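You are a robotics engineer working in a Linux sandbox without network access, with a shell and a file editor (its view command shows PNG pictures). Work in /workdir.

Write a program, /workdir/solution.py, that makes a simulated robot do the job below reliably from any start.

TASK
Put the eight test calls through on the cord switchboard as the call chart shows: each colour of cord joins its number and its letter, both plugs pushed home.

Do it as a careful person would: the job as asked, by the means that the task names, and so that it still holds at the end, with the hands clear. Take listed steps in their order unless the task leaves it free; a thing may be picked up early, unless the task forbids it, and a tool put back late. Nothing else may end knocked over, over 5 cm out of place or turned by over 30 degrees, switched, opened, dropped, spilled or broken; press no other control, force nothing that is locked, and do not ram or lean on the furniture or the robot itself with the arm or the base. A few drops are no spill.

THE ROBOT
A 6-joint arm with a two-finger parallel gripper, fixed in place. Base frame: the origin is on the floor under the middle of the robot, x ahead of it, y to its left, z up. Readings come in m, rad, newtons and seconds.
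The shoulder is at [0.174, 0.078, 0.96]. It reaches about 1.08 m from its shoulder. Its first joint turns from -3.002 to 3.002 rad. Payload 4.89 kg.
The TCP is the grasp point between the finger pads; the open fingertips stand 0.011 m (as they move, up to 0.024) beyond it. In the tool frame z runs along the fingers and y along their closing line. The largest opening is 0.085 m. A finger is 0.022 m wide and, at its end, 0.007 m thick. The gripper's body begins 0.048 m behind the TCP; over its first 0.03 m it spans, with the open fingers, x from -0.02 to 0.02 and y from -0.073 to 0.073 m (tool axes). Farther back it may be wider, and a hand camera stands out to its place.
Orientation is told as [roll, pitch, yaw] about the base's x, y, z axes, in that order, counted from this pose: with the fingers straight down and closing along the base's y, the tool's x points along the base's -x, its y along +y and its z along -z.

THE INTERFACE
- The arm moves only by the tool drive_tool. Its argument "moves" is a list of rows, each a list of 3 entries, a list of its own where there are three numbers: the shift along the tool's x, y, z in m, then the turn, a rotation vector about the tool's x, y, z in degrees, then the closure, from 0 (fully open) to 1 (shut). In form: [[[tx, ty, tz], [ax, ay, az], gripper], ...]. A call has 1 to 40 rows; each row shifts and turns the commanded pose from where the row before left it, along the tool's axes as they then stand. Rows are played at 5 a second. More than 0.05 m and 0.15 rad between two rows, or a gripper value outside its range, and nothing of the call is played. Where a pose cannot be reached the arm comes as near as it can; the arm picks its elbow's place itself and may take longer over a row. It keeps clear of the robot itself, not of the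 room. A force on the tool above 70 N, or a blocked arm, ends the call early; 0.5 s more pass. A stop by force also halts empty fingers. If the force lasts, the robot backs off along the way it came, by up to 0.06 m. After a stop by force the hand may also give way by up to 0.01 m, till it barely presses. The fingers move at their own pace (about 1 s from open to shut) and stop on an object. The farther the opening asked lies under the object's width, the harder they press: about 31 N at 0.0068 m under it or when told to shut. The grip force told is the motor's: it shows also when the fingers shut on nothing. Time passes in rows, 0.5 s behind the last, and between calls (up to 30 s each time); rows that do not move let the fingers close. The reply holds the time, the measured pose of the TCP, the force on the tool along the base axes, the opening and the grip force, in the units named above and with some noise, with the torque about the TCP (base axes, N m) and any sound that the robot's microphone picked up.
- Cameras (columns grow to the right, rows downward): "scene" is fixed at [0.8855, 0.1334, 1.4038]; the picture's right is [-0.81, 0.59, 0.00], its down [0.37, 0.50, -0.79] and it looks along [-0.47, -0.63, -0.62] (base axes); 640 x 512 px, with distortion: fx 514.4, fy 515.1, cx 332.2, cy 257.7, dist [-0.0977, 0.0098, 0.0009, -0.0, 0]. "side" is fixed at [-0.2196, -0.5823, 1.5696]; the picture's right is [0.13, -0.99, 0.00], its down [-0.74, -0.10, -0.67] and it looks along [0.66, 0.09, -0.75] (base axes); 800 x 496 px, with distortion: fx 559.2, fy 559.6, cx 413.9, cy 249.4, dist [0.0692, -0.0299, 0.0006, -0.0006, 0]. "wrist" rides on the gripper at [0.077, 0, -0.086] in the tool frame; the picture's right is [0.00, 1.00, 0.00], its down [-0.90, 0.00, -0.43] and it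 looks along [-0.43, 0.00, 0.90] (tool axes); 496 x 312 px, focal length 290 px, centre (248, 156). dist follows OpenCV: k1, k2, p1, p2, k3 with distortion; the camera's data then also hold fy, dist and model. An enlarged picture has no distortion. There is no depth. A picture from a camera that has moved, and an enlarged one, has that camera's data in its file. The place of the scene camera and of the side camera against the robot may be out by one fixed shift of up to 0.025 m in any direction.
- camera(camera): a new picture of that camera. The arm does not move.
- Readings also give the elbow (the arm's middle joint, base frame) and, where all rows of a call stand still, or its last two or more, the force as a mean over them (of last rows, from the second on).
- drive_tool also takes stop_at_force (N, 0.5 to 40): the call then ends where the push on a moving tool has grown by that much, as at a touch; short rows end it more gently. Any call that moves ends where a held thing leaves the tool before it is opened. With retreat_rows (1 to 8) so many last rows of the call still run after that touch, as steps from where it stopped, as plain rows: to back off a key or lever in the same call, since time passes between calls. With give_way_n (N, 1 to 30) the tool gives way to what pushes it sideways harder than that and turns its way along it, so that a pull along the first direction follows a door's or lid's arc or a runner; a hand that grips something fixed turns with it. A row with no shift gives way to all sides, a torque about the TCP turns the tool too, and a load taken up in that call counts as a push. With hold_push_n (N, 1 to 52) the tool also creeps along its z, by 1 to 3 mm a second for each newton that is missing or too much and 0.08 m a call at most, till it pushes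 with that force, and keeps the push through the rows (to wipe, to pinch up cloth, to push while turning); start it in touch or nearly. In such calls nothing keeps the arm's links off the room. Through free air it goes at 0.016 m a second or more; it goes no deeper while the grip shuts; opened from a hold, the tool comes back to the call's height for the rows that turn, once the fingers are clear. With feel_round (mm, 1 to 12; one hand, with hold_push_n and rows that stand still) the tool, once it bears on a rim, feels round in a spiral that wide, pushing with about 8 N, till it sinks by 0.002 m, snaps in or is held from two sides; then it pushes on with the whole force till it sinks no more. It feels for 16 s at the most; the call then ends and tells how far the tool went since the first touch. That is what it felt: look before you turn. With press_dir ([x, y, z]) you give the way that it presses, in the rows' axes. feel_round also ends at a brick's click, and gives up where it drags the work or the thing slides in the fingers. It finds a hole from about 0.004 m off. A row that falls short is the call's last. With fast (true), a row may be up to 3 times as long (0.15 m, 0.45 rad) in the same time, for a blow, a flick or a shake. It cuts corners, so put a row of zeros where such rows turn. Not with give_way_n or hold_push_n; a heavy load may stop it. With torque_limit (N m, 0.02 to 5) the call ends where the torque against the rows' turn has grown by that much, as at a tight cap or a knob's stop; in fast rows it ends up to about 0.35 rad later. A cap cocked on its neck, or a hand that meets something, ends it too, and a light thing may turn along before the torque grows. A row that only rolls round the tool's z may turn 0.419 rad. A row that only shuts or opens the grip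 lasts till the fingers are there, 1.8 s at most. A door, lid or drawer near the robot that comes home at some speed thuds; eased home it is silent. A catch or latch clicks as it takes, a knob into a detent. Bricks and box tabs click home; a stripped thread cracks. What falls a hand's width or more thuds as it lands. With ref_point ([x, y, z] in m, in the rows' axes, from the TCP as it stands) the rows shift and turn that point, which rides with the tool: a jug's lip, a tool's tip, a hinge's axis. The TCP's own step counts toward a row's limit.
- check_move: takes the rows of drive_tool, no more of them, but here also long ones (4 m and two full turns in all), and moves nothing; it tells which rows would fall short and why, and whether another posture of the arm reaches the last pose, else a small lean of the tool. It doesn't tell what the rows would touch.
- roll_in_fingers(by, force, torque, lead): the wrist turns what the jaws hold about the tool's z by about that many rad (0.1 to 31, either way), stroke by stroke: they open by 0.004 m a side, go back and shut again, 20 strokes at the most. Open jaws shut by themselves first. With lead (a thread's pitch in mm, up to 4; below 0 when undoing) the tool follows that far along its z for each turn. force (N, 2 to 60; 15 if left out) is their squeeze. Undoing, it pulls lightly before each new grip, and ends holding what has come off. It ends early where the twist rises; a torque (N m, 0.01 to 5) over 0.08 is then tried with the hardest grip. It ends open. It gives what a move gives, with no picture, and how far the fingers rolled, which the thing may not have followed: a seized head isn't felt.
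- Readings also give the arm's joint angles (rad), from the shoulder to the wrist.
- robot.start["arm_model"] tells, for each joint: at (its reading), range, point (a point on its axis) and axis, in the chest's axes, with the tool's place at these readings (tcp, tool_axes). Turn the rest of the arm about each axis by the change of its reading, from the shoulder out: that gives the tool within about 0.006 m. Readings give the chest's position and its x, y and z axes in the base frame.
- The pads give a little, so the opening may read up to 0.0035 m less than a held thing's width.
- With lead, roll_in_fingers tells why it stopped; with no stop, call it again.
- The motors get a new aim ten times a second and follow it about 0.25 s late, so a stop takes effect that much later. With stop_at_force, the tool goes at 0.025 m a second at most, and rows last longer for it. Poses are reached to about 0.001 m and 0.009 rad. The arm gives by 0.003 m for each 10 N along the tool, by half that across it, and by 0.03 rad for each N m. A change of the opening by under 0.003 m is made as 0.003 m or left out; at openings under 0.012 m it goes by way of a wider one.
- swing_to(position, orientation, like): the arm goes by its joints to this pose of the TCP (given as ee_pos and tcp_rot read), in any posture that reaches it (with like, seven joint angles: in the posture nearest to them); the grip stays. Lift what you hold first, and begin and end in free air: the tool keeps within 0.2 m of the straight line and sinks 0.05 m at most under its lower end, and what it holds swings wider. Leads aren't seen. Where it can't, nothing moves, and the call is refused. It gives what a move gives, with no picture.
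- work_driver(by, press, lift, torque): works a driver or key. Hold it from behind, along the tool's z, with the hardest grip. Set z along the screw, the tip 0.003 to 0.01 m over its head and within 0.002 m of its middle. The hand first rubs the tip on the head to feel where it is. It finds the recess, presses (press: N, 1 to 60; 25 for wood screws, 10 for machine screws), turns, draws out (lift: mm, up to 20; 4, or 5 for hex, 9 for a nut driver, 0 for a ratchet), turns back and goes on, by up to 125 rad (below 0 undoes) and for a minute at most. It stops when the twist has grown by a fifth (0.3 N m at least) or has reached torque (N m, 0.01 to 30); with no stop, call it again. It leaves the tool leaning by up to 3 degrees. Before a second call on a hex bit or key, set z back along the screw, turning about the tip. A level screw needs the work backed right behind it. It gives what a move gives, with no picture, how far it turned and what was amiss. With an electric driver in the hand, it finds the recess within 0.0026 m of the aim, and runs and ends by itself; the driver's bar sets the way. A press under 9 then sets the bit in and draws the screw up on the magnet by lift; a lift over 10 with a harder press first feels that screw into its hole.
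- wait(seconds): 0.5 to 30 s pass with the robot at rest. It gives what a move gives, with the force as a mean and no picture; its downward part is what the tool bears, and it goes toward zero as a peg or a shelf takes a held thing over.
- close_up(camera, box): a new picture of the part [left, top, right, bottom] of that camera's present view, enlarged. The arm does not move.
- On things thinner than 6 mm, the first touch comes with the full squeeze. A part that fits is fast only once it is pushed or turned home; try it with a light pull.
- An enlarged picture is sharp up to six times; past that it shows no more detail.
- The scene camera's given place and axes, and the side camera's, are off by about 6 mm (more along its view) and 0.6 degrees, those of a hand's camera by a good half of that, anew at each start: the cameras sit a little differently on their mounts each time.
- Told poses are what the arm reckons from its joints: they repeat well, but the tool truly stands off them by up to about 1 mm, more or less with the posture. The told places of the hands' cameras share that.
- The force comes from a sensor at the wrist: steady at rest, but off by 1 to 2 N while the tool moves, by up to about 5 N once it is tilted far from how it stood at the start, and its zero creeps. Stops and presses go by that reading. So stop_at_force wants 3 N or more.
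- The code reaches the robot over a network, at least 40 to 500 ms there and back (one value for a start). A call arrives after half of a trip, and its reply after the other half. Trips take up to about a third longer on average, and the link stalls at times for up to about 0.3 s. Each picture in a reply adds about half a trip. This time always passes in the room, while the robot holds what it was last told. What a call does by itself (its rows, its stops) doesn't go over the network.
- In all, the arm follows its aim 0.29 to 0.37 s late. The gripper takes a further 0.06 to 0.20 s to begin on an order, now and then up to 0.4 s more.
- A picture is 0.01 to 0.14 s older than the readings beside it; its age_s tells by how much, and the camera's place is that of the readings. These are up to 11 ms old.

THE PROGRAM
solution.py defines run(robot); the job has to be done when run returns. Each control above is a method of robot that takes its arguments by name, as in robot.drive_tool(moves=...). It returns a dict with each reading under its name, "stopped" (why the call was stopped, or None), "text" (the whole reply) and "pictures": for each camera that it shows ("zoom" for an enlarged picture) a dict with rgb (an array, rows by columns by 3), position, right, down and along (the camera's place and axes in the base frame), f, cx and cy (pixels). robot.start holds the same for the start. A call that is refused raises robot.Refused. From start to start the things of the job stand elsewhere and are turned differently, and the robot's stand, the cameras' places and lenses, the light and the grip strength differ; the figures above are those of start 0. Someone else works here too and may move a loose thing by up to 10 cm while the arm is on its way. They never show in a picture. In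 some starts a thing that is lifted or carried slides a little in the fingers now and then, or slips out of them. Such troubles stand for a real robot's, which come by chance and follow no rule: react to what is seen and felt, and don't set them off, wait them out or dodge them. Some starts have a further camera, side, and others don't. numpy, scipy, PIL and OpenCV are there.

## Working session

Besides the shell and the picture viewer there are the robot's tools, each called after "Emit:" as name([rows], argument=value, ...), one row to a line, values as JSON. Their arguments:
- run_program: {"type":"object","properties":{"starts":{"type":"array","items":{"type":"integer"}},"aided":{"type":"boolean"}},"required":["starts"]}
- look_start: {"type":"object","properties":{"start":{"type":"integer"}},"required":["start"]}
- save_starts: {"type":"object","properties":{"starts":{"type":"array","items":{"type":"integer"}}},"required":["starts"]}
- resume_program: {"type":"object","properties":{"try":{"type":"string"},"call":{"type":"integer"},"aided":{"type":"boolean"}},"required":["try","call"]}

Start 0 reads:
t: 0.0
ee_pos: [0.4273, -0.3013, 1.0285]
tcp_rot: [0.0, -0.002, 0.0]
wrist_force: [0.0, 0.0, 0.0]
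moment: [0.0, 0.0, 0.0]
width: 0.0853
gripper_force: 0.0
joint angles: [-0.974, -0.045, 0.0, 1.913, 1.868, 1.571, -0.974]
elbow: [0.055, 0.0202, 1.3851]
chest position: [-0.0, 0.0002, 0.9601]
chest axes: [[1.0, 0.0, 0.0], [0.0, 1.0, 0.0], [0.0, 0.0, 1.0]]
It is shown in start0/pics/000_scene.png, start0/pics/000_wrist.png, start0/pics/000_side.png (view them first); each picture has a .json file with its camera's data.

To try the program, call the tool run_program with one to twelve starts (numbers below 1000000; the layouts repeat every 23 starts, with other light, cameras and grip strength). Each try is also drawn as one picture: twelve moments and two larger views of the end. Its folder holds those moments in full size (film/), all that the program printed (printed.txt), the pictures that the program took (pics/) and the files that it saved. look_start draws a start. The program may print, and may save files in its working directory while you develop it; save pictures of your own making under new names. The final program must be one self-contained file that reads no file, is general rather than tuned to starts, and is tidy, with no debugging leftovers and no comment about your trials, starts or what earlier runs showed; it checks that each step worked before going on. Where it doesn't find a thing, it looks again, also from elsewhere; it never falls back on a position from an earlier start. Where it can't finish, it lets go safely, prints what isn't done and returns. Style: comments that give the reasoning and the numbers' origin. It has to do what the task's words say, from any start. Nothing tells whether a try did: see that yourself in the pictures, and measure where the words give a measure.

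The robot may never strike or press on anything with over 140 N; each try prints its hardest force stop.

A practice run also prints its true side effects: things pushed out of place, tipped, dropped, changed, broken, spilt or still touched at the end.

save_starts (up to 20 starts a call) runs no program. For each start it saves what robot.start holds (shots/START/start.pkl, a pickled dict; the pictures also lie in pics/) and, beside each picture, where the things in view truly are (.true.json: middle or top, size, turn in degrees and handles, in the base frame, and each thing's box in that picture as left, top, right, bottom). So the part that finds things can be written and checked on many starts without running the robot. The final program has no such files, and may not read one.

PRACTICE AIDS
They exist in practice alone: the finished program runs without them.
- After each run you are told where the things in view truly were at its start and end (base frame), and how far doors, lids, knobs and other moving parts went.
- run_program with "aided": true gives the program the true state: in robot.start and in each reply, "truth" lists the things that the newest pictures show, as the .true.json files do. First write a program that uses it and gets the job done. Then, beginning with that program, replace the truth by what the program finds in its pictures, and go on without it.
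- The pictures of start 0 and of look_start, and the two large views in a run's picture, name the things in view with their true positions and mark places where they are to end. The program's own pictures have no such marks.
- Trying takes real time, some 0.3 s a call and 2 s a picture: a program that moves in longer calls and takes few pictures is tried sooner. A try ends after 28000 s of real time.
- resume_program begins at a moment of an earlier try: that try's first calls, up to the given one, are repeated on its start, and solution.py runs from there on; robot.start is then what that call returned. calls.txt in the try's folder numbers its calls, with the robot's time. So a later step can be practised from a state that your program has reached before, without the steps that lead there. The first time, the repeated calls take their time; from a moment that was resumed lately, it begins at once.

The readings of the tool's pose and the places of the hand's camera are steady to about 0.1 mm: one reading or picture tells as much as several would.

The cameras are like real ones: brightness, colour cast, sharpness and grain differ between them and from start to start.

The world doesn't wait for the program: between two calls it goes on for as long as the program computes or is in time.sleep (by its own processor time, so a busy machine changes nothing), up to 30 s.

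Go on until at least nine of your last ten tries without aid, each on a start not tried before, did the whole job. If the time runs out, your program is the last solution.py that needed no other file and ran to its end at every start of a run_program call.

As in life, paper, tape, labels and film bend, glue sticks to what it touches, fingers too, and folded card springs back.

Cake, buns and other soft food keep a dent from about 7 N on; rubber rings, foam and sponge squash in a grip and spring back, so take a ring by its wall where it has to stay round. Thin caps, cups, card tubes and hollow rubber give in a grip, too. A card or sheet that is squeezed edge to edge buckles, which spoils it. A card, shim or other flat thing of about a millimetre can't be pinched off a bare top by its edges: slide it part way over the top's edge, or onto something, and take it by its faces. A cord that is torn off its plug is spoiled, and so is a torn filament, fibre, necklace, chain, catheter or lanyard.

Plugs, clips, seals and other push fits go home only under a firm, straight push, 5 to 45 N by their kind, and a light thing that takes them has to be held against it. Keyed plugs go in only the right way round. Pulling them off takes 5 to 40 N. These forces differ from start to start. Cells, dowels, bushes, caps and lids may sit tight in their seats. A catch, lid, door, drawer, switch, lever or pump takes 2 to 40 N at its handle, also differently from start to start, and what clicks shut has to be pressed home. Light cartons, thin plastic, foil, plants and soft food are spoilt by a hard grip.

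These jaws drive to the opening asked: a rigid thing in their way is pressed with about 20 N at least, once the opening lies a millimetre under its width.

```bash
cd /workdir; ls -laR . | head -50; cat start0/pics/*.json; nproc; python3 -c "import cv2, scipy, numpy; print(cv2.__version__, scipy.__version__, numpy.__version__)"
```

```text
.:
total 16
drwxr-xr-x  4 agent agent 4096 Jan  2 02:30 .
drwxr-xr-x 22 root  root  4096 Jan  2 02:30 ..
drwxr-xr-x  2 agent agent 4096 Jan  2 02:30 pics
drwxr-xr-x  3 agent agent 4096 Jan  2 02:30 start0

./pics:
total 8
drwxr-xr-x 2 agent agent 4096 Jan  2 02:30 .
drwxr-xr-x 4 agent agent 4096 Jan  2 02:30 ..

./start0:
total 12
drwxr-xr-x 3 agent agent 4096 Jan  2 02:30 .
drwxr-xr-x 4 agent agent 4096 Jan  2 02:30 ..
drwxr-xr-x 2 agent agent 4096 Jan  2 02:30 pics

./start0/pics:
total 1248
drwxr-xr-x 2 agent agent   4096 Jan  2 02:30 .
drwxr-xr-x 3 agent agent   4096 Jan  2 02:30 ..
-rw-r--r-- 1 agent agent    272 Jan  1  1970 000_scene.json
-rw-r--r-- 1 agent agent 492710 Jan  1  1970 000_scene.png
-rw-r--r-- 1 agent agent    277 Jan  1  1970 000_side.json
-rw-r--r-- 1 agent agent 561977 Jan  1  1970 000_side.png
-rw-r--r-- 1 agent agent    196 Jan  1  1970 000_wrist.json
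-rw-r--r-- 1 agent agent 192650 Jan  1  1970 000_wrist.png
{"position": [0.8855, 0.1334, 1.4038], "right": [-0.8051, 0.5932, 0.0], "down": [0.3656, 0.4962, -0.7875], "along": [-0.4672, -0.634, -0.6163], "f": 514.4, "cx": 332.2, "cy": 257.7, "fy": 515.1, "dist": [-0.0977, 0.0098, 0.0009, -0.0, 0], "model": "radial", "age_s": 0.02}{"position": [-0.2196, -0.5823, 1.5696], "right": [0.131, -0.9914, 0.0], "down": [-0.7391, -0.0977, -0.6665], "along": [0.6608, 0.0873, -0.7455], "f": 559.2, "cx": 413.9, "cy": 249.4, "fy": 559.6, "dist": [0.0692, -0.0299, 0.0006, -0.0006, 0], "model": "radial", "age_s": 0.05}{"position": [0.3499, -0.3008, 1.1146], "right": [0.0001, 1.0, 0.0004], "down": [0.9018, -0.0002, 0.4322], "along": [0.4322, 0.0003, -0.9018], "f": 290.0, "cx": 248.0, "cy": 156.0, "age_s": 0.044}2
4.12.0 1.16.1 2.3.5
```

View /workdir/start0/pics/000_scene.png

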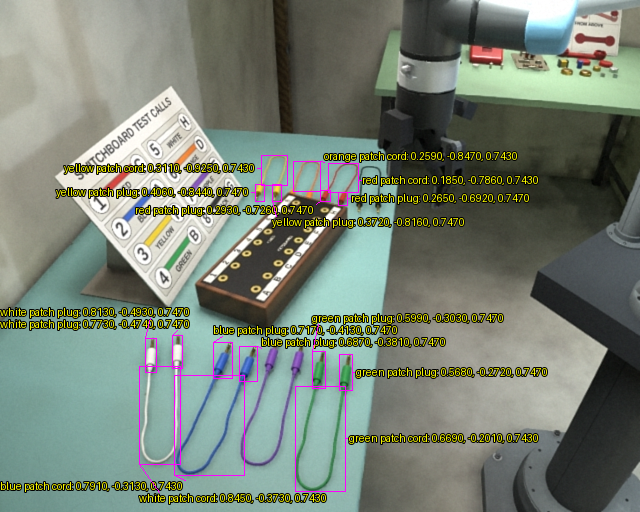

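View /workdir/start0/pics/000_wrist.png

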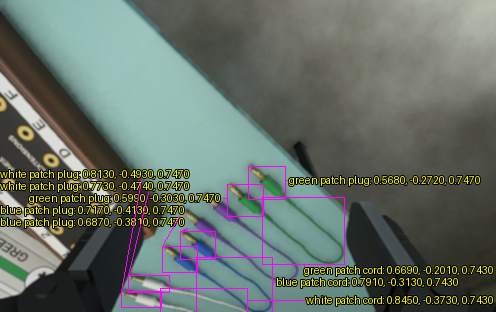

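View /workdir/start0/pics/000_side.png

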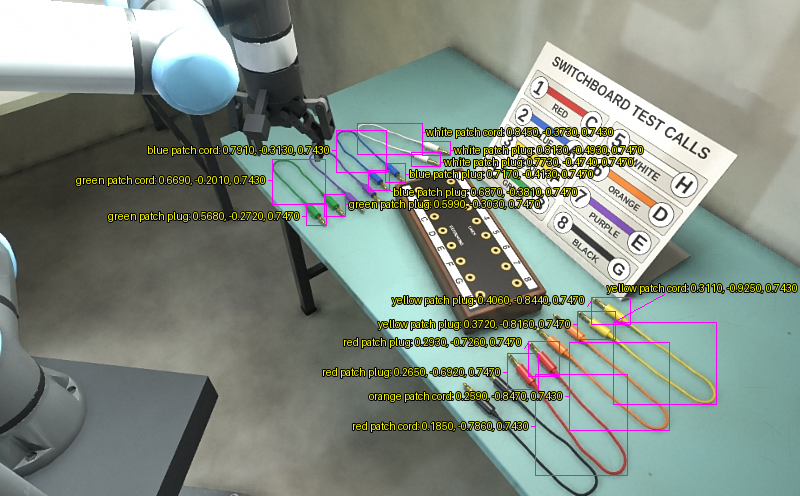

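Emit:
save_starts(starts=[0,1,2,3,4,5,6,7,8,9,10,11])

```text
shots/0: start.pkl, pics/000_scene.true.json, pics/000_wrist.true.json, pics/000_side.true.json
shots/1: start.pkl, pics/000_scene.true.json, pics/000_wrist.true.json, pics/000_side.true.json
shots/2: start.pkl, pics/000_scene.true.json, pics/000_wrist.true.json, pics/000_side.true.json
shots/3: start.pkl, pics/000_scene.true.json, pics/000_wrist.true.json, pics/000_side.true.json
shots/4: start.pkl, pics/000_scene.true.json, pics/000_wrist.true.json, pics/000_side.true.json
shots/5: start.pkl, pics/000_scene.true.json, pics/000_wrist.true.json, pics/000_side.true.json
shots/6: start.pkl, pics/000_scene.true.json, pics/000_wrist.true.json, pics/000_side.true.json
shots/7: start.pkl, pics/000_scene.true.json, pics/000_wrist.true.json, pics/000_side.true.json
shots/8: start.pkl, pics/000_scene.true.json, pics/000_wrist.true.json, pics/000_side.true.json
shots/9: start.pkl, pics/000_scene.true.json, pics/000_wrist.true.json, pics/000_side.true.json
shots/10: start.pkl, pics/000_scene.true.json, pics/000_wrist.true.json, pics/000_side.true.json
shots/11: start.pkl, pics/000_scene.true.json, pics/000_wrist.true.json, pics/000_side.true.json
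```

```bash
cd /workdir; ls -R shots/0; python3 -c "
import pickle, json
s=pickle.load(open('shots/0/start.pkl','rb'))
for k,v in s.items():
    if k=='pictures':
        for c,p in v.items(): print(c,{kk:(vv if kk!='rgb' else vv.shape) for kk,vv in p.items()})
    else: print(k,v)
"; cat shots/0/pics/000_side.true.json
```

```text
shots/0:
pics
start.pkl

shots/0/pics:
000_scene.json
000_scene.png
000_scene.true.json
000_side.json
000_side.png
000_side.true.json
000_wrist.json
000_wrist.png
000_wrist.true.json
stopped None
text t: 0.0
ee_pos: [0.4273, -0.3013, 1.0285]
tcp_rot: [0.0, -0.002, 0.0]
wrist_force: [0.0, 0.0, 0.0]
moment: [0.0, 0.0, 0.0]
width: 0.0853
gripper_force: 0.0
joint angles: [-0.974, -0.045, 0.0, 1.913, 1.868, 1.571, -0.974]
elbow: [0.055, 0.0202, 1.3851]
chest position: [-0.0, 0.0002, 0.9601]
chest axes: [[1.0, 0.0, 0.0], [0.0, 1.0, 0.0], [0.0, 0.0, 1.0]]
t 0.0
ee_pos [0.4273, -0.3013, 1.0285]
tcp_rot [0.0, -0.002, 0.0]
wrist_force [0.0, 0.0, 0.0]
moment [0.0, 0.0, 0.0]
width 0.0853
gripper_force 0.0
joint angles [-0.974, -0.045, 0.0, 1.913, 1.868, 1.571, -0.974]
elbow [0.055, 0.0202, 1.3851]
chest position [-0.0, 0.0002, 0.9601]
chest axes [[1.0, 0.0, 0.0], [0.0, 1.0, 0.0], [0.0, 0.0, 1.0]]
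scene {'position': array([0.8855, 0.1334, 1.4038]), 'right': array([-0.8051,  0.5932,  0.    ]), 'down': array([ 0.3656,  0.4962, -0.7875]), 'along': array([-0.4672, -0.634 , -0.6163]), 'f': 514.4, 'cx': 332.2, 'cy': 257.7, 'fy': 515.1, 'dist': array([-0.0977,  0.0098,  0.0009, -0.    ,  0.    ]), 'model': 'radial', 'age_s': 0.02, 'rgb': (512, 640, 3)}
wrist {'position': array([ 0.3499, -0.3008,  1.1146]), 'right': array([1.e-04, 1.e+00, 4.e-04]), 'down': array([ 9.018e-01, -2.000e-04,  4.322e-01]), 'along': array([ 4.322e-01,  3.000e-04, -9.018e-01]), 'f': 290.0, 'cx': 248.0, 'cy': 156.0, 'age_s': 0.044, 'rgb': (312, 496, 3)}
side {'position': array([-0.2196, -0.5823,  1.5696]), 'right': array([ 0.131 , -0.9914,  0.    ]), 'down': array([-0.7391, -0.0977, -0.6665]), 'along': array([ 0.6608,  0.0873, -0.7455]), 'f': 559.2, 'cx': 413.9, 'cy': 249.4, 'fy': 559.6, 'dist': array([ 0.0692, -0.0299,  0.0006, -0.0006,  0.    ]), 'model': 'radial', 'age_s': 0.05, 'rgb': (496, 800, 3)}
arm_model {'at': [-0.97337, -0.0459, 0.0, 1.91236, 1.8675, 1.57045, -0.97354], 'range': [[-2.96706, 2.96706], [-1.65806, 1.95477], [0.0, 0.0], [0.03491, 2.86234], [-1.15192, 4.76475], [-2.96706, 2.96706], [-3.05433, 3.05433]], 'point': [[0.06, 0.0, 0.0], [0.1741, 0.0776, 0.0], [0.1741, 0.0776, 0.0], [0.0548, 0.02, 0.4246], [0.2658, -0.29, 0.3103], [0.3708, -0.2185, 0.3103], [0.4271, -0.3013, 0.2104]], 'axis': [[0.0, 0.0, 1.0], [0.8267, 0.5626, 0.0], [0.0, 0.0, 0.0], [0.8267, 0.5626, 0.0], [-0.8267, -0.5626, 0.0], [-0.5626, 0.8267, -0.001], [0.0009, -0.0006, -1.0]], 'slides': [False, False, False, False, False, False, False], 'tcp': [0.4273, -0.3013, 0.0684], 'tool_axes': [[-1.0, -0.0003, -0.0009], [-0.0003, 1.0, -0.0006], [0.0009, -0.0006, -1.0]]}
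{"time_s": 0.0, "things": [{"name": "red patch cord", "centre": [0.185, -0.786, 0.743], "corners": [[0.142, -0.841, 0.742], [0.266, -0.748, 0.747], [0.238, -0.714, 0.747], [0.121, -0.817, 0.742]], "top_z": 0.747, "box": [535, 374, 627, 475]}, {"name": "red patch plug", "centre": [0.265, -0.692, 0.747], "size": [0.015, 0.014, 0.074], "yaw": -51.0, "tilt": 90, "foot_top_z": [0.74, 0.755], "box": [507, 353, 538, 389]}, {"name": "red patch plug", "centre": [0.293, -0.726, 0.747], "size": [0.015, 0.014, 0.074], "yaw": 130.0, "tilt": 90, "foot_top_z": [0.74, 0.755], "box": [528, 341, 559, 376]}, {"name": "blue patch cord", "centre": [0.791, -0.313, 0.743], "corners": [[0.743, -0.389, 0.747], [0.856, -0.278, 0.742], [0.835, -0.255, 0.742], [0.712, -0.357, 0.747]], "top_z": 0.747, "box": [336, 130, 386, 172]}, {"name": "blue patch plug", "centre": [0.687, -0.381, 0.747], "size": [0.015, 0.014, 0.074], "yaw": 133.0, "tilt": 90, "foot_top_z": [0.74, 0.755], "box": [368, 170, 389, 190]}, {"name": "blue patch plug", "centre": [0.717, -0.413, 0.747], "size": [0.015, 0.014, 0.074], "yaw": 134.0, "tilt": 90, "foot_top_z": [0.74, 0.755], "box": [385, 163, 405, 182]}, {"name": "yellow patch cord", "centre": [0.311, -0.925, 0.743], "corners": [[0.252, -0.973, 0.742], [0.276, -0.992, 0.742], [0.384, -0.871, 0.747], [0.35, -0.843, 0.747]], "top_z": 0.747, "box": [613, 322, 716, 404]}, {"name": "yellow patch plug", "centre": [0.372, -0.816, 0.747], "size": [0.015, 0.014, 0.074], "yaw": 141.0, "tilt": 90, "foot_top_z": [0.74, 0.755], "box": [577, 311, 615, 339]}, {"name": "yellow patch plug", "centre": [0.406, -0.844, 0.747], "size": [0.015, 0.014, 0.074], "yaw": -39.0, "tilt": 90, "foot_top_z": [0.74, 0.755], "box": [591, 297, 630, 324]}, {"name": "green patch cord", "centre": [0.669, -0.201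, 0.743], "corners": [[0.592, -0.248, 0.747], [0.623, -0.279, 0.747], [0.731, -0.16, 0.742], [0.712, -0.138, 0.742]], "top_z": 0.747, "box": [272, 159, 325, 204]}, {"name": "green patch plug", "centre": [0.568, -0.272, 0.747], "size": [0.015, 0.014, 0.074], "yaw": -45.0, "tilt": 90, "foot_top_z": [0.74, 0.755], "box": [306, 203, 326, 225]}, {"name": "green patch plug", "centre": [0.599, -0.303, 0.747], "size": [0.015, 0.014, 0.074], "yaw": 135.0, "tilt": 90, "foot_top_z": [0.74, 0.755], "box": [324, 194, 345, 216]}, {"name": "white patch cord", "centre": [0.845, -0.373, 0.743], "corners": [[0.788, -0.442, 0.747], [0.828, -0.461, 0.747], [0.889, -0.313, 0.742], [0.863, -0.299, 0.742]], "top_z": 0.747, "box": [357, 123, 422, 154]}, {"name": "white patch plug", "centre": [0.773, -0.474, 0.747], "size": [0.015, 0.014, 0.074], "yaw": -26.0, "tilt": 90, "foot_top_z": [0.74, 0.755], "box": [411, 152, 440, 166]}, {"name": "white patch plug", "centre": [0.813, -0.493, 0.747], "size": [0.015, 0.014, 0.074], "yaw": 155.0, "tilt": 90, "foot_top_z": [0.74, 0.755], "box": [422, 141, 450, 155]}, {"name": "orange patch cord", "centre": [0.259, -0.847, 0.743], "corners": [[0.197, -0.892, 0.742], [0.22, -0.912, 0.742], [0.335, -0.798, 0.747], [0.302, -0.768, 0.747]], "top_z": 0.747, "box": [569, 342, 669, 430]}]}
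```

```bash
cd /workdir; mkdir -p dev; cat > dev/montage.py <<'E'
import sys, cv2, numpy as np
def montage(files, cols, w=None):
    ims=[cv2.imread(f) for f in files]
    if w: ims=[cv2.resize(i,(w,int(i.shape[0]*w/i.shape[1])),interpolation=cv2.INTER_AREA if i.shape[1]>w else cv2.INTER_CUBIC) for i in ims]
    H=max(i.shape[0] for i in ims); W=max(i.shape[1] for i in ims)
    rows=(len(ims)+cols-1)//cols
    out=np.zeros((H*rows,W*cols,3),np.uint8)
    for k,i in enumerate(ims):
        out[(k//cols)*H:(k//cols)*H+i.shape[0],(k%cols)*W:(k%cols)*W+i.shape[1]]=i
    return out
if __name__=='__main__':
    cv2.imwrite(sys.argv[1],montage(sys.argv[4:],int(sys.argv[2]),int(sys.argv[3]) or None))
E
python3 dev/montage.py dev/m1.png 3 0 shots/{0,1,2,3,4,5}/pics/000_scene.png; python3 dev/montage.py dev/m2.png 3 0 shots/{6,7,8,9,10,11}/pics/000_scene.png
```

```text
(no output)
```

View /workdir/dev/m1.png

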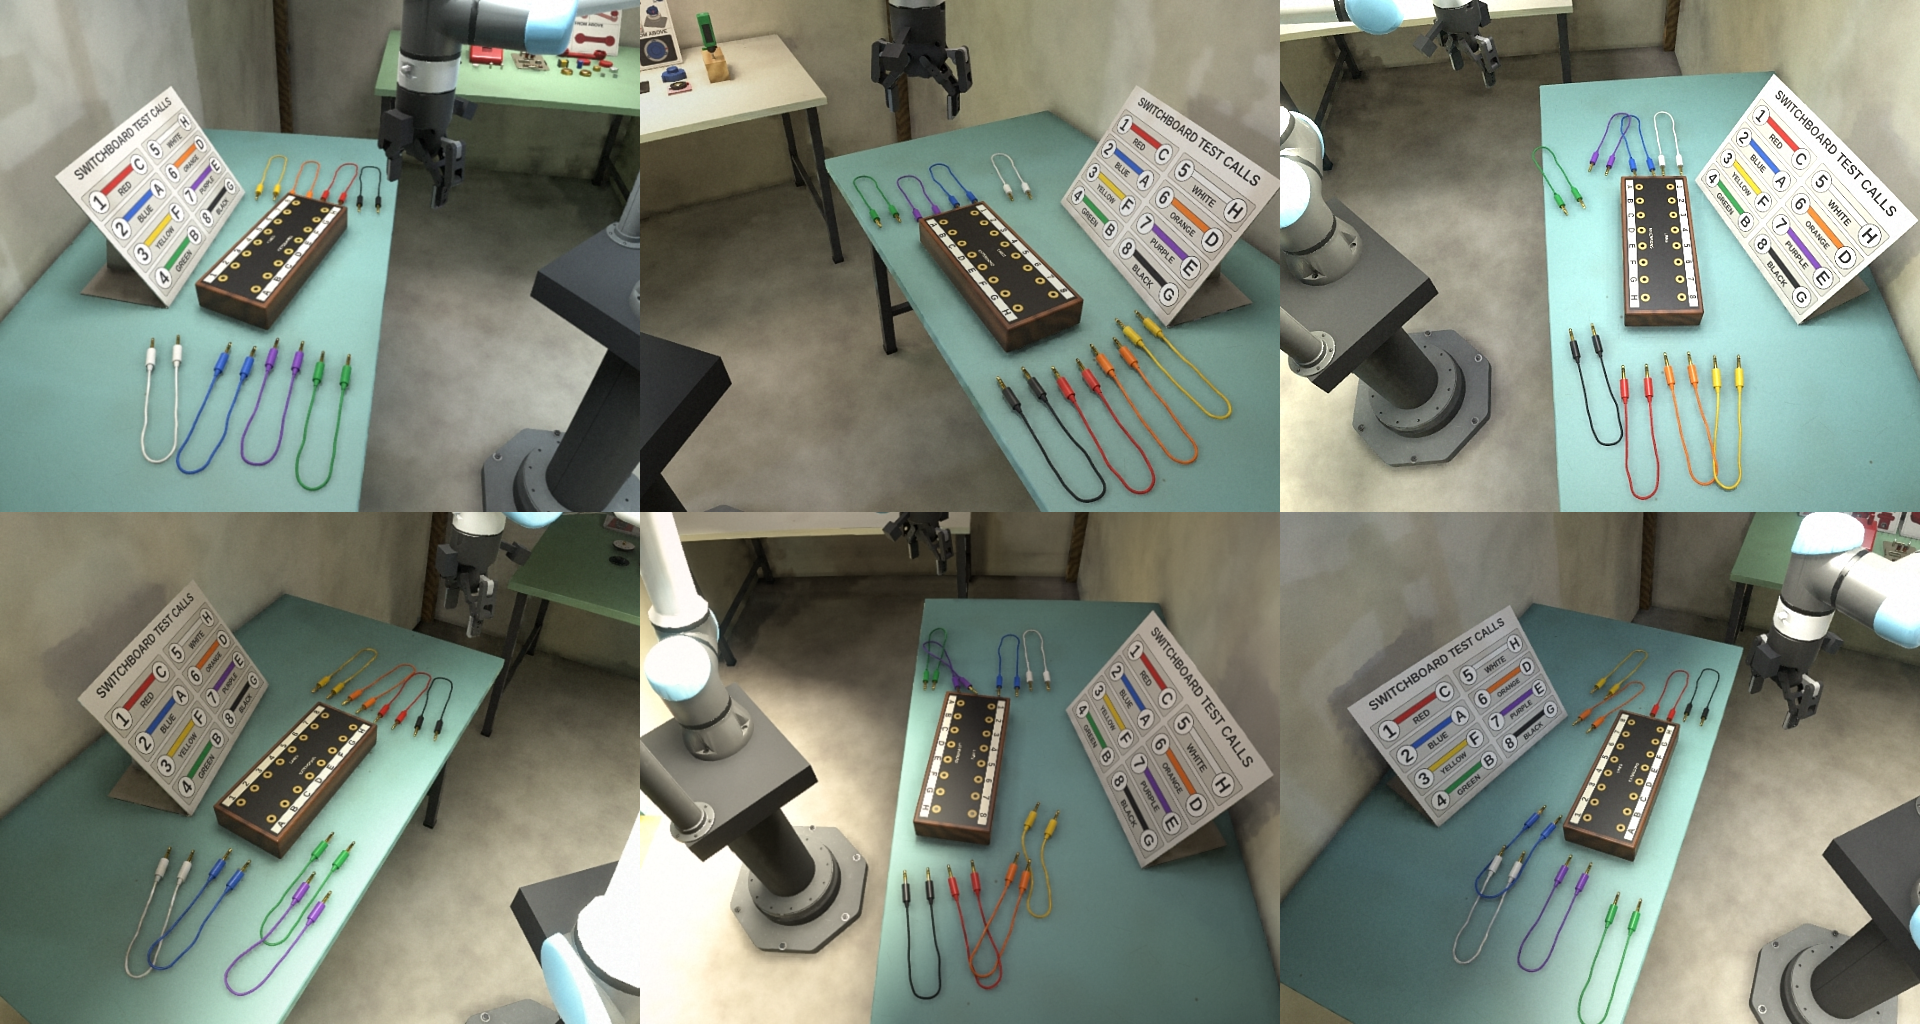

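View /workdir/dev/m2.png

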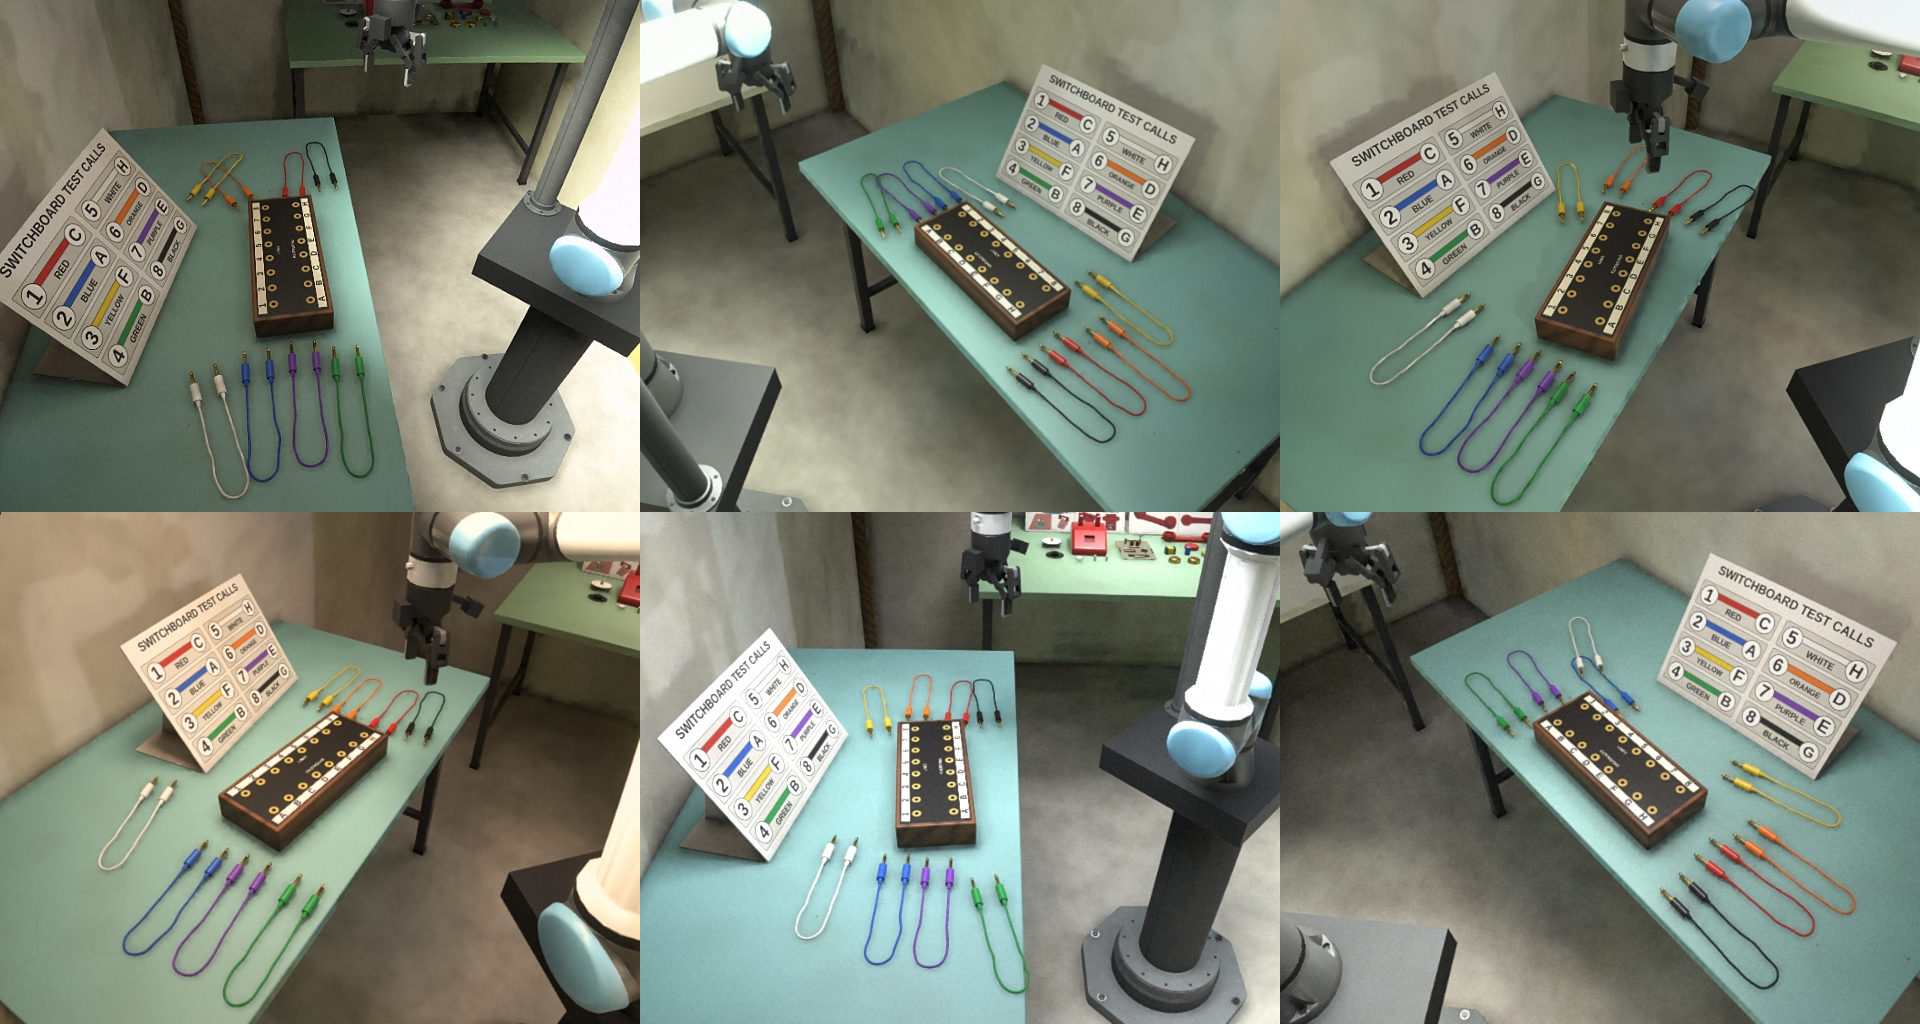

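Emit:
save_starts(starts=[12,13,14,15,16,17,18,19,20,21,22,23,24,25])

```text
shots/12: start.pkl, pics/000_scene.true.json, pics/000_wrist.true.json, pics/000_side.true.json
shots/13: start.pkl, pics/000_scene.true.json, pics/000_wrist.true.json, pics/000_side.true.json
shots/14: start.pkl, pics/000_scene.true.json, pics/000_wrist.true.json, pics/000_side.true.json
shots/15: start.pkl, pics/000_scene.true.json, pics/000_wrist.true.json, pics/000_side.true.json
shots/16: start.pkl, pics/000_scene.true.json, pics/000_wrist.true.json, pics/000_side.true.json
shots/17: start.pkl, pics/000_scene.true.json, pics/000_wrist.true.json, pics/000_side.true.json
shots/18: start.pkl, pics/000_scene.true.json, pics/000_wrist.true.json, pics/000_side.true.json
shots/19: start.pkl, pics/000_scene.true.json, pics/000_wrist.true.json, pics/000_side.true.json
shots/20: start.pkl, pics/000_scene.true.json, pics/000_wrist.true.json, pics/000_side.true.json
shots/21: start.pkl, pics/000_scene.true.json, pics/000_wrist.true.json, pics/000_side.true.json
shots/22: start.pkl, pics/000_scene.true.json, pics/000_wrist.true.json, pics/000_side.true.json
shots/23: start.pkl, pics/000_scene.true.json, pics/000_wrist.true.json, pics/000_side.true.json
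shots/24: start.pkl, pics/000_scene.true.json, pics/000_wrist.true.json, pics/000_side.true.json
shots/25: start.pkl, pics/000_scene.true.json, pics/000_wrist.true.json, pics/000_side.true.json
```

```bash
cd /workdir; python3 dev/montage.py dev/m1.png 3 0 shots/{12,13,14,15,16,17}/pics/000_scene.png; python3 dev/montage.py dev/m2.png 3 0 shots/{18,19,20,21,22,23}/pics/000_scene.png
python3 - <<'E'
import pickle, json, glob
for i in range(26):
    s=pickle.load(open(f'shots/{i}/start.pkl','rb'))
    th={}
    for f in glob.glob(f'shots/{i}/pics/*.true.json'):
        for t in json.load(open(f))['things']:
            th[(t['name'],tuple(t.get('centre',[])))]=t
    names=sorted(set(k[0] for k in th))
    print(i,s['ee_pos'],s['tcp_rot'],s['chest position'],[k for k in s if k in('scene','side','wrist')], s['scene']['rgb'].shape, s['wrist']['f'], s['wrist']['rgb'].shape,[n for n in names if 'patch' not in n], [t['foot_top_z'] for t in th.values() if 'foot_top_z' in t][0])
E
```

```text
Traceback (most recent call last):
  File "<stdin>", line 9, in <module>
KeyError: 'scene'
```

View /workdir/dev/m1.png

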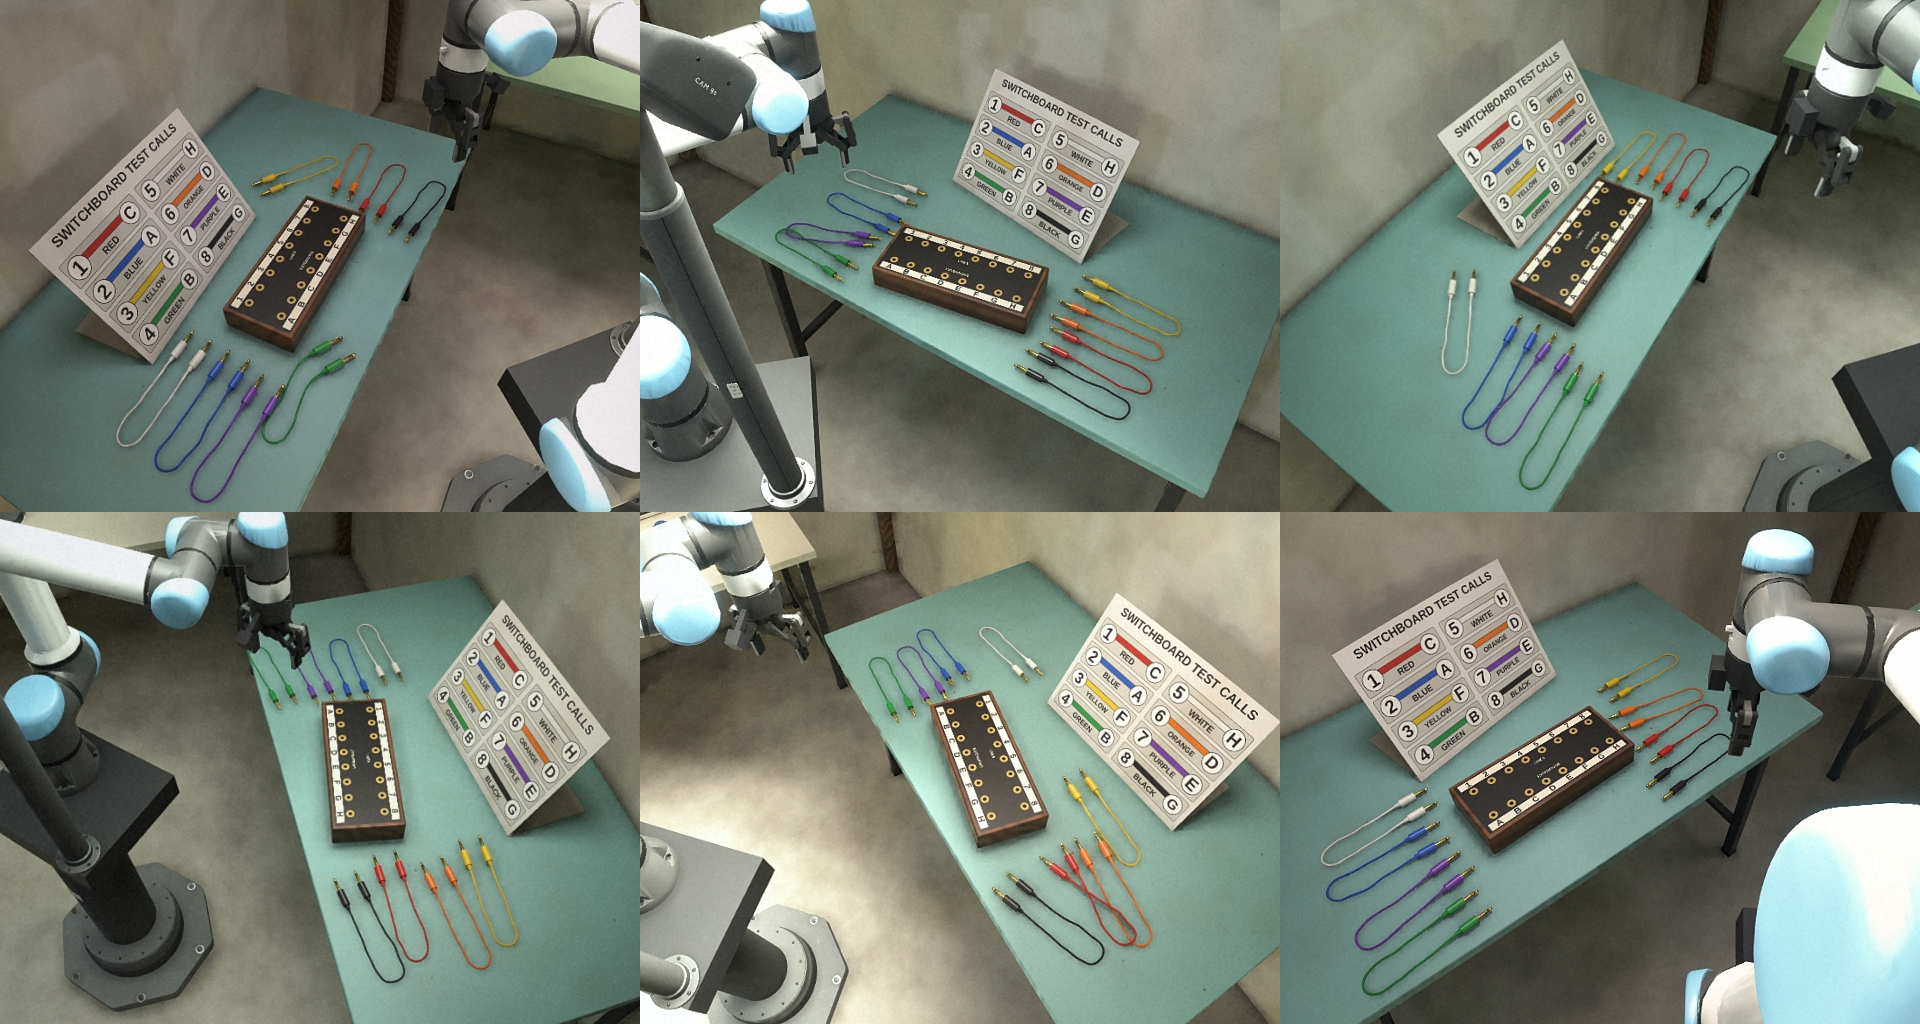

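View /workdir/dev/m2.png

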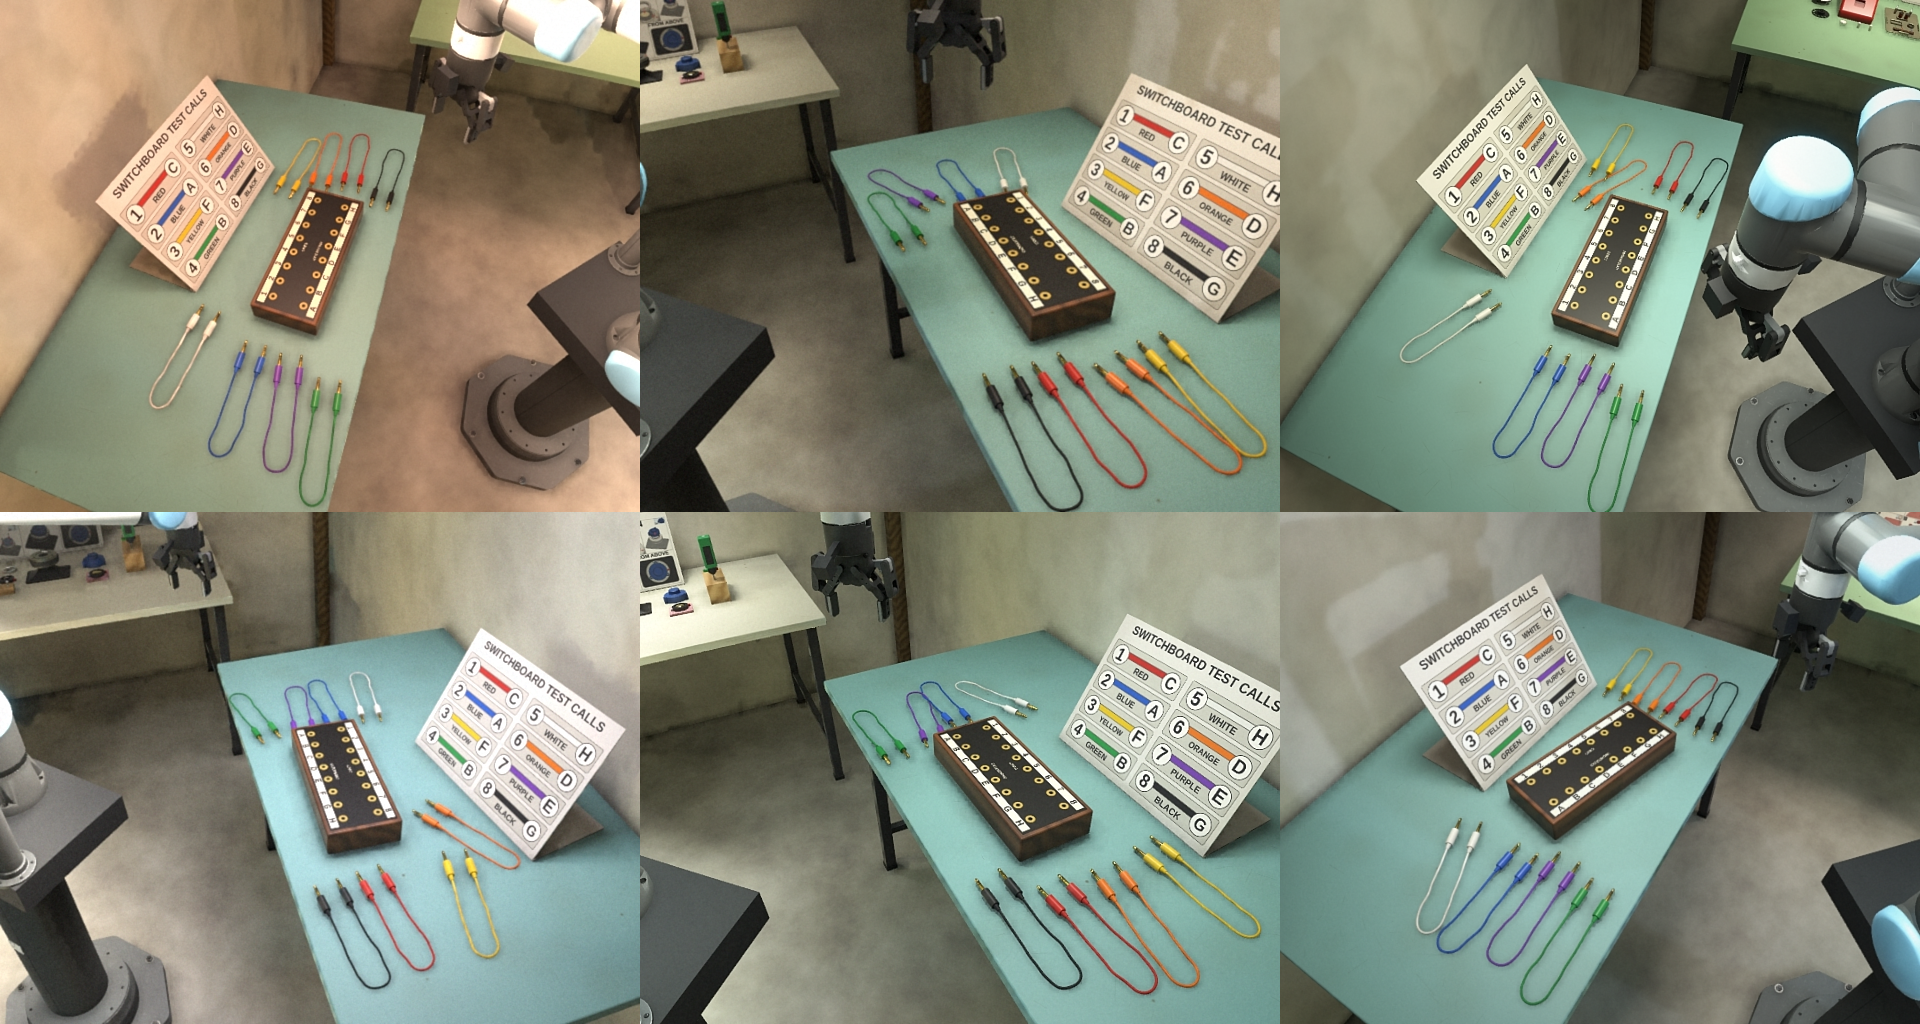

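```bash
cd /workdir; python3 - <<'E'
import pickle, json, glob
for i in range(26):
    s=pickle.load(open(f'shots/{i}/start.pkl','rb'))
    th={}
    for f in glob.glob(f'shots/{i}/pics/*.true.json'):
        for t in json.load(open(f))['things']:
            th[(t['name'],tuple(t.get('centre',[])))]=t
    names=sorted(set(k[0] for k in th))
    P=s['pictures']
    print(i,s['ee_pos'],s['tcp_rot'],s['chest position'],list(P), P['scene']['rgb'].shape, P['wrist']['f'], P['wrist']['rgb'].shape,[n for n in names if 'patch' not in n], [t['foot_top_z'] for t in th.values() if 'foot_top_z' in t][0], len(th))
E
```

```text
0 [0.4273, -0.3013, 1.0285] [0.0, -0.002, 0.0] [-0.0, 0.0002, 0.9601] ['scene', 'wrist', 'side'] (512, 640, 3) 290.0 (312, 496, 3) [] [0.74, 0.755] 16
1 [0.4731, -0.4389, 1.0938] [0.0, 0.0, 0.0] [-0.0, 0.0001, 0.96] ['scene', 'wrist', 'side'] (512, 640, 3) 290.0 (312, 496, 3) [] [0.74, 0.755] 16
2 [0.4623, -0.1029, 1.0535] [0.0, 0.0, 0.0] [0.0, -0.0, 0.96] ['scene', 'wrist', 'side'] (512, 640, 3) 290.0 (312, 496, 3) [] [0.74, 0.755] 16
3 [0.1562, -0.5732, 1.0785] [0.0, -0.002, 0.002] [-0.0001, 0.0, 0.9601] ['scene', 'wrist', 'side'] (512, 640, 3) 290.0 (312, 496, 3) [] [0.74, 0.755] 16
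4 [0.6039, -0.1019, 1.0223] [0.0, -0.002, 0.0] [-0.0001, -0.0001, 0.9599] ['scene', 'wrist', 'side'] (512, 640, 3) 290.0 (312, 496, 3) [] [0.738, 0.756] 16
5 [0.2763, -0.3785, 1.0603] [0.0, 0.0, 0.0] [-0.0, 0.0, 0.9599] ['scene', 'wrist', 'side'] (512, 640, 3) 290.0 (312, 496, 3) [] [0.74, 0.755] 16
6 [0.123, -0.5039, 1.0904] [0.0, 0.0, 0.0] [-0.0, -0.0, 0.96] ['scene', 'wrist', 'side'] (512, 640, 3) 290.0 (312, 496, 3) [] [0.74, 0.755] 16
7 [0.5497, -0.1109, 1.0958] [0.0, -0.002, 0.0] [-0.0001, -0.0001, 0.96] ['scene', 'wrist', 'side'] (512, 640, 3) 290.0 (312, 496, 3) [] [0.74, 0.755] 16
8 [0.33, -0.5323, 1.0371] [0.0, -0.002, 0.0] [0.0, -0.0001, 0.96] ['scene', 'wrist', 'side'] (512, 640, 3) 290.0 (312, 496, 3) [] [0.74, 0.755] 16
9 [0.2205, -0.5209, 1.0089] [0.0, 0.0, -0.002] [-0.0001, 0.0, 0.96] ['scene', 'wrist', 'side'] (512, 640, 3) 290.0 (312, 496, 3) [] [0.74, 0.755] 16
10 [0.2786, -0.4529, 1.0792] [0.0, 0.0, -0.002] [-0.0, 0.0, 0.96] ['scene', 'wrist', 'side'] (512, 640, 3) 290.0 (312, 496, 3) [] [0.74, 0.755] 16
11 [0.5803, -0.0315, 1.0992] [0.002, 0.0, -0.002] [0.0001, 0.0, 0.9601] ['scene', 'wrist', 'side'] (512, 640, 3) 290.0 (312, 496, 3) [] [0.74, 0.755] 16
12 [0.1525, -0.5509, 1.0394] [0.0, 0.0, 0.0] [-0.0001, -0.0002, 0.9602] ['scene', 'wrist', 'side'] (512, 640, 3) 290.0 (312, 496, 3) [] [0.74, 0.755] 16
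13 [0.3545, -0.2898, 1.0954] [0.0, 0.0, 0.0] [-0.0001, 0.0001, 0.9601] ['scene', 'wrist', 'side'] (512, 640, 3) 290.0 (312, 496, 3) [] [0.74, 0.755] 16
14 [0.2448, -0.4183, 1.1074] [0.0, 0.0, 0.0] [-0.0, -0.0, 0.96] ['scene', 'wrist', 'side'] (512, 640, 3) 290.0 (312, 496, 3) [] [0.74, 0.755] 16
15 [0.363, -0.3659, 1.052] [-0.001, 0.0, 0.0] [0.0001, 0.0002, 0.9599] ['scene', 'wrist', 'side'] (512, 640, 3) 290.0 (312, 496, 3) [] [0.74, 0.755] 16
16 [0.4747, -0.1807, 1.028] [0.0, 0.002, 0.0] [0.0001, -0.0002, 0.9601] ['scene', 'wrist', 'side'] (512, 640, 3) 290.0 (312, 496, 3) [] [0.738, 0.756] 16
17 [0.2149, -0.4057, 1.0183] [0.002, -0.004, -0.004] [-0.0001, 0.0, 0.9599] ['scene', 'wrist', 'side'] (512, 640, 3) 290.0 (312, 496, 3) [] [0.74, 0.755] 16
18 [0.2713, -0.4905, 1.1057] [0.0, 0.0, 0.0] [-0.0001, -0.0001, 0.9601] ['scene', 'wrist', 'side'] (512, 640, 3) 290.0 (312, 496, 3) [] [0.74, 0.755] 16
19 [0.4753, -0.4003, 1.092] [0.0, 0.002, 0.0] [0.0, -0.0, 0.9599] ['scene', 'wrist', 'side'] (512, 640, 3) 290.0 (312, 496, 3) [] [0.74, 0.755] 16
20 [0.4356, -0.1804, 1.0887] [-0.002, 0.002, 0.002] [0.0001, 0.0001, 0.96] ['scene', 'wrist', 'side'] (512, 640, 3) 290.0 (312, 496, 3) [] [0.74, 0.755] 16
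21 [0.6082, -0.0929, 1.0433] [0.0, -0.002, 0.002] [0.0, -0.0003, 0.9601] ['scene', 'wrist', 'side'] (512, 640, 3) 290.0 (312, 496, 3) [] [0.74, 0.755] 16
22 [0.5416, -0.2332, 1.0914] [0.0, 0.0, 0.0] [0.0001, -0.0, 0.9601] ['scene', 'wrist', 'side'] (512, 640, 3) 290.0 (312, 496, 3) [] [0.74, 0.755] 16
23 [0.1859, -0.4595, 1.0501] [0.0, 0.002, 0.002] [-0.0001, -0.0001, 0.96] ['scene', 'wrist', 'side'] (512, 640, 3) 290.0 (312, 496, 3) [] [0.74, 0.755] 16
24 [0.1058, -0.43, 1.0305] [0.0, 0.0, 0.0] [0.0, 0.0, 0.9598] ['scene', 'wrist', 'side'] (512, 640, 3) 290.0 (312, 496, 3) [] [0.74, 0.755] 16
25 [0.3176, -0.4727, 1.0798] [-0.002, 0.0, 0.0] [0.0001, -0.0, 0.96] ['scene', 'wrist', 'side'] (512, 640, 3) 290.0 (312, 496, 3) [] [0.74, 0.755] 16
```

```bash
cd /workdir; cat > solution.py <<'E'
import time, pickle
import numpy as np
from scipy.spatial.transform import Rotation as Rot
R0=np.diag([-1.,1.,-1.])
def pose(r): return np.array(r['ee_pos']), Rot.from_euler('xyz',r['tcp_rot']).as_matrix()@R0
def rows_to(p0,Ra,p1,Rb,g,step=0.045,ang=0.14):
    rv=Rot.from_matrix(Ra.T@Rb).as_rotvec()
    n=int(max(1,np.ceil(np.linalg.norm(p1-p0)/step),np.ceil(np.linalg.norm(rv)/ang)))
    rows=[];R=Ra
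    for i in range(n):
        rows.append([list(map(float,R.T@(p1-p0)/n)),list(map(float,np.degrees(rv/n))),g])
        R=R@Rot.from_rotvec(rv/n).as_matrix()
    return rows
def tool_R(yaw,tilt):
    # tool x horizontal direction yaw, tilt>0 tips z toward that direction
    a=np.array([np.cos(yaw),np.sin(yaw),0]);Z=np.array([0,0,1.])
    z=-Z*np.cos(tilt)+a*np.sin(tilt);x=a*np.cos(tilt)+Z*np.sin(tilt)
    return np.c_[x,np.cross(z,x),z]
def run(robot):
    log=[]
    r=robot.start
    def go(p,R,g=0.):
        nonlocal r
        p0,Ra=pose(r)
        t=time.time()
        r=robot.drive_tool(moves=rows_to(p0,Ra,np.array(p),R,g))
        print('go',p,time.time()-t,list(r['pictures']),r['text'])
        log.append(r)
    def cam(c,box=None):
        t=time.time()
        q=robot.camera(camera=c) if box is None else robot.close_up(camera=c,box=box)
        print('cam',c,box,time.time()-t,{k:(v['rgb'].shape,v['f'],v['cx'],v['cy']) for k,v in q['pictures'].items()},q['text'], list(q))
        log.append(q)
    yaw=np.radians(135)
    R=tool_R(yaw,np.radians(25.5))
    go([0.50,-0.55,1.05],R)
    cam('wrist')
    cam('wrist',[124,78,372,234])
    cam('wrist',[207,130,289,182])
    cam('wrist',[0,0,496,312])
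    cam('wrist',[200,50,260,250])
    go([0.53,-0.58,0.90],R)
    cam('wrist')
    cam('wrist',[124,78,372,234])
    go([0.62,-0.36,0.88],R)
    cam('wrist')
    cam('wrist',[124,78,372,234])
    cam('scene',[0,70,320,326])
    cam('scene',[190,180,370,340])
    cam('scene',[200,330,300,400])
    cam('scene')
    pickle.dump(log,open('log.pkl','wb'))
E
```

```text
(no output)
```

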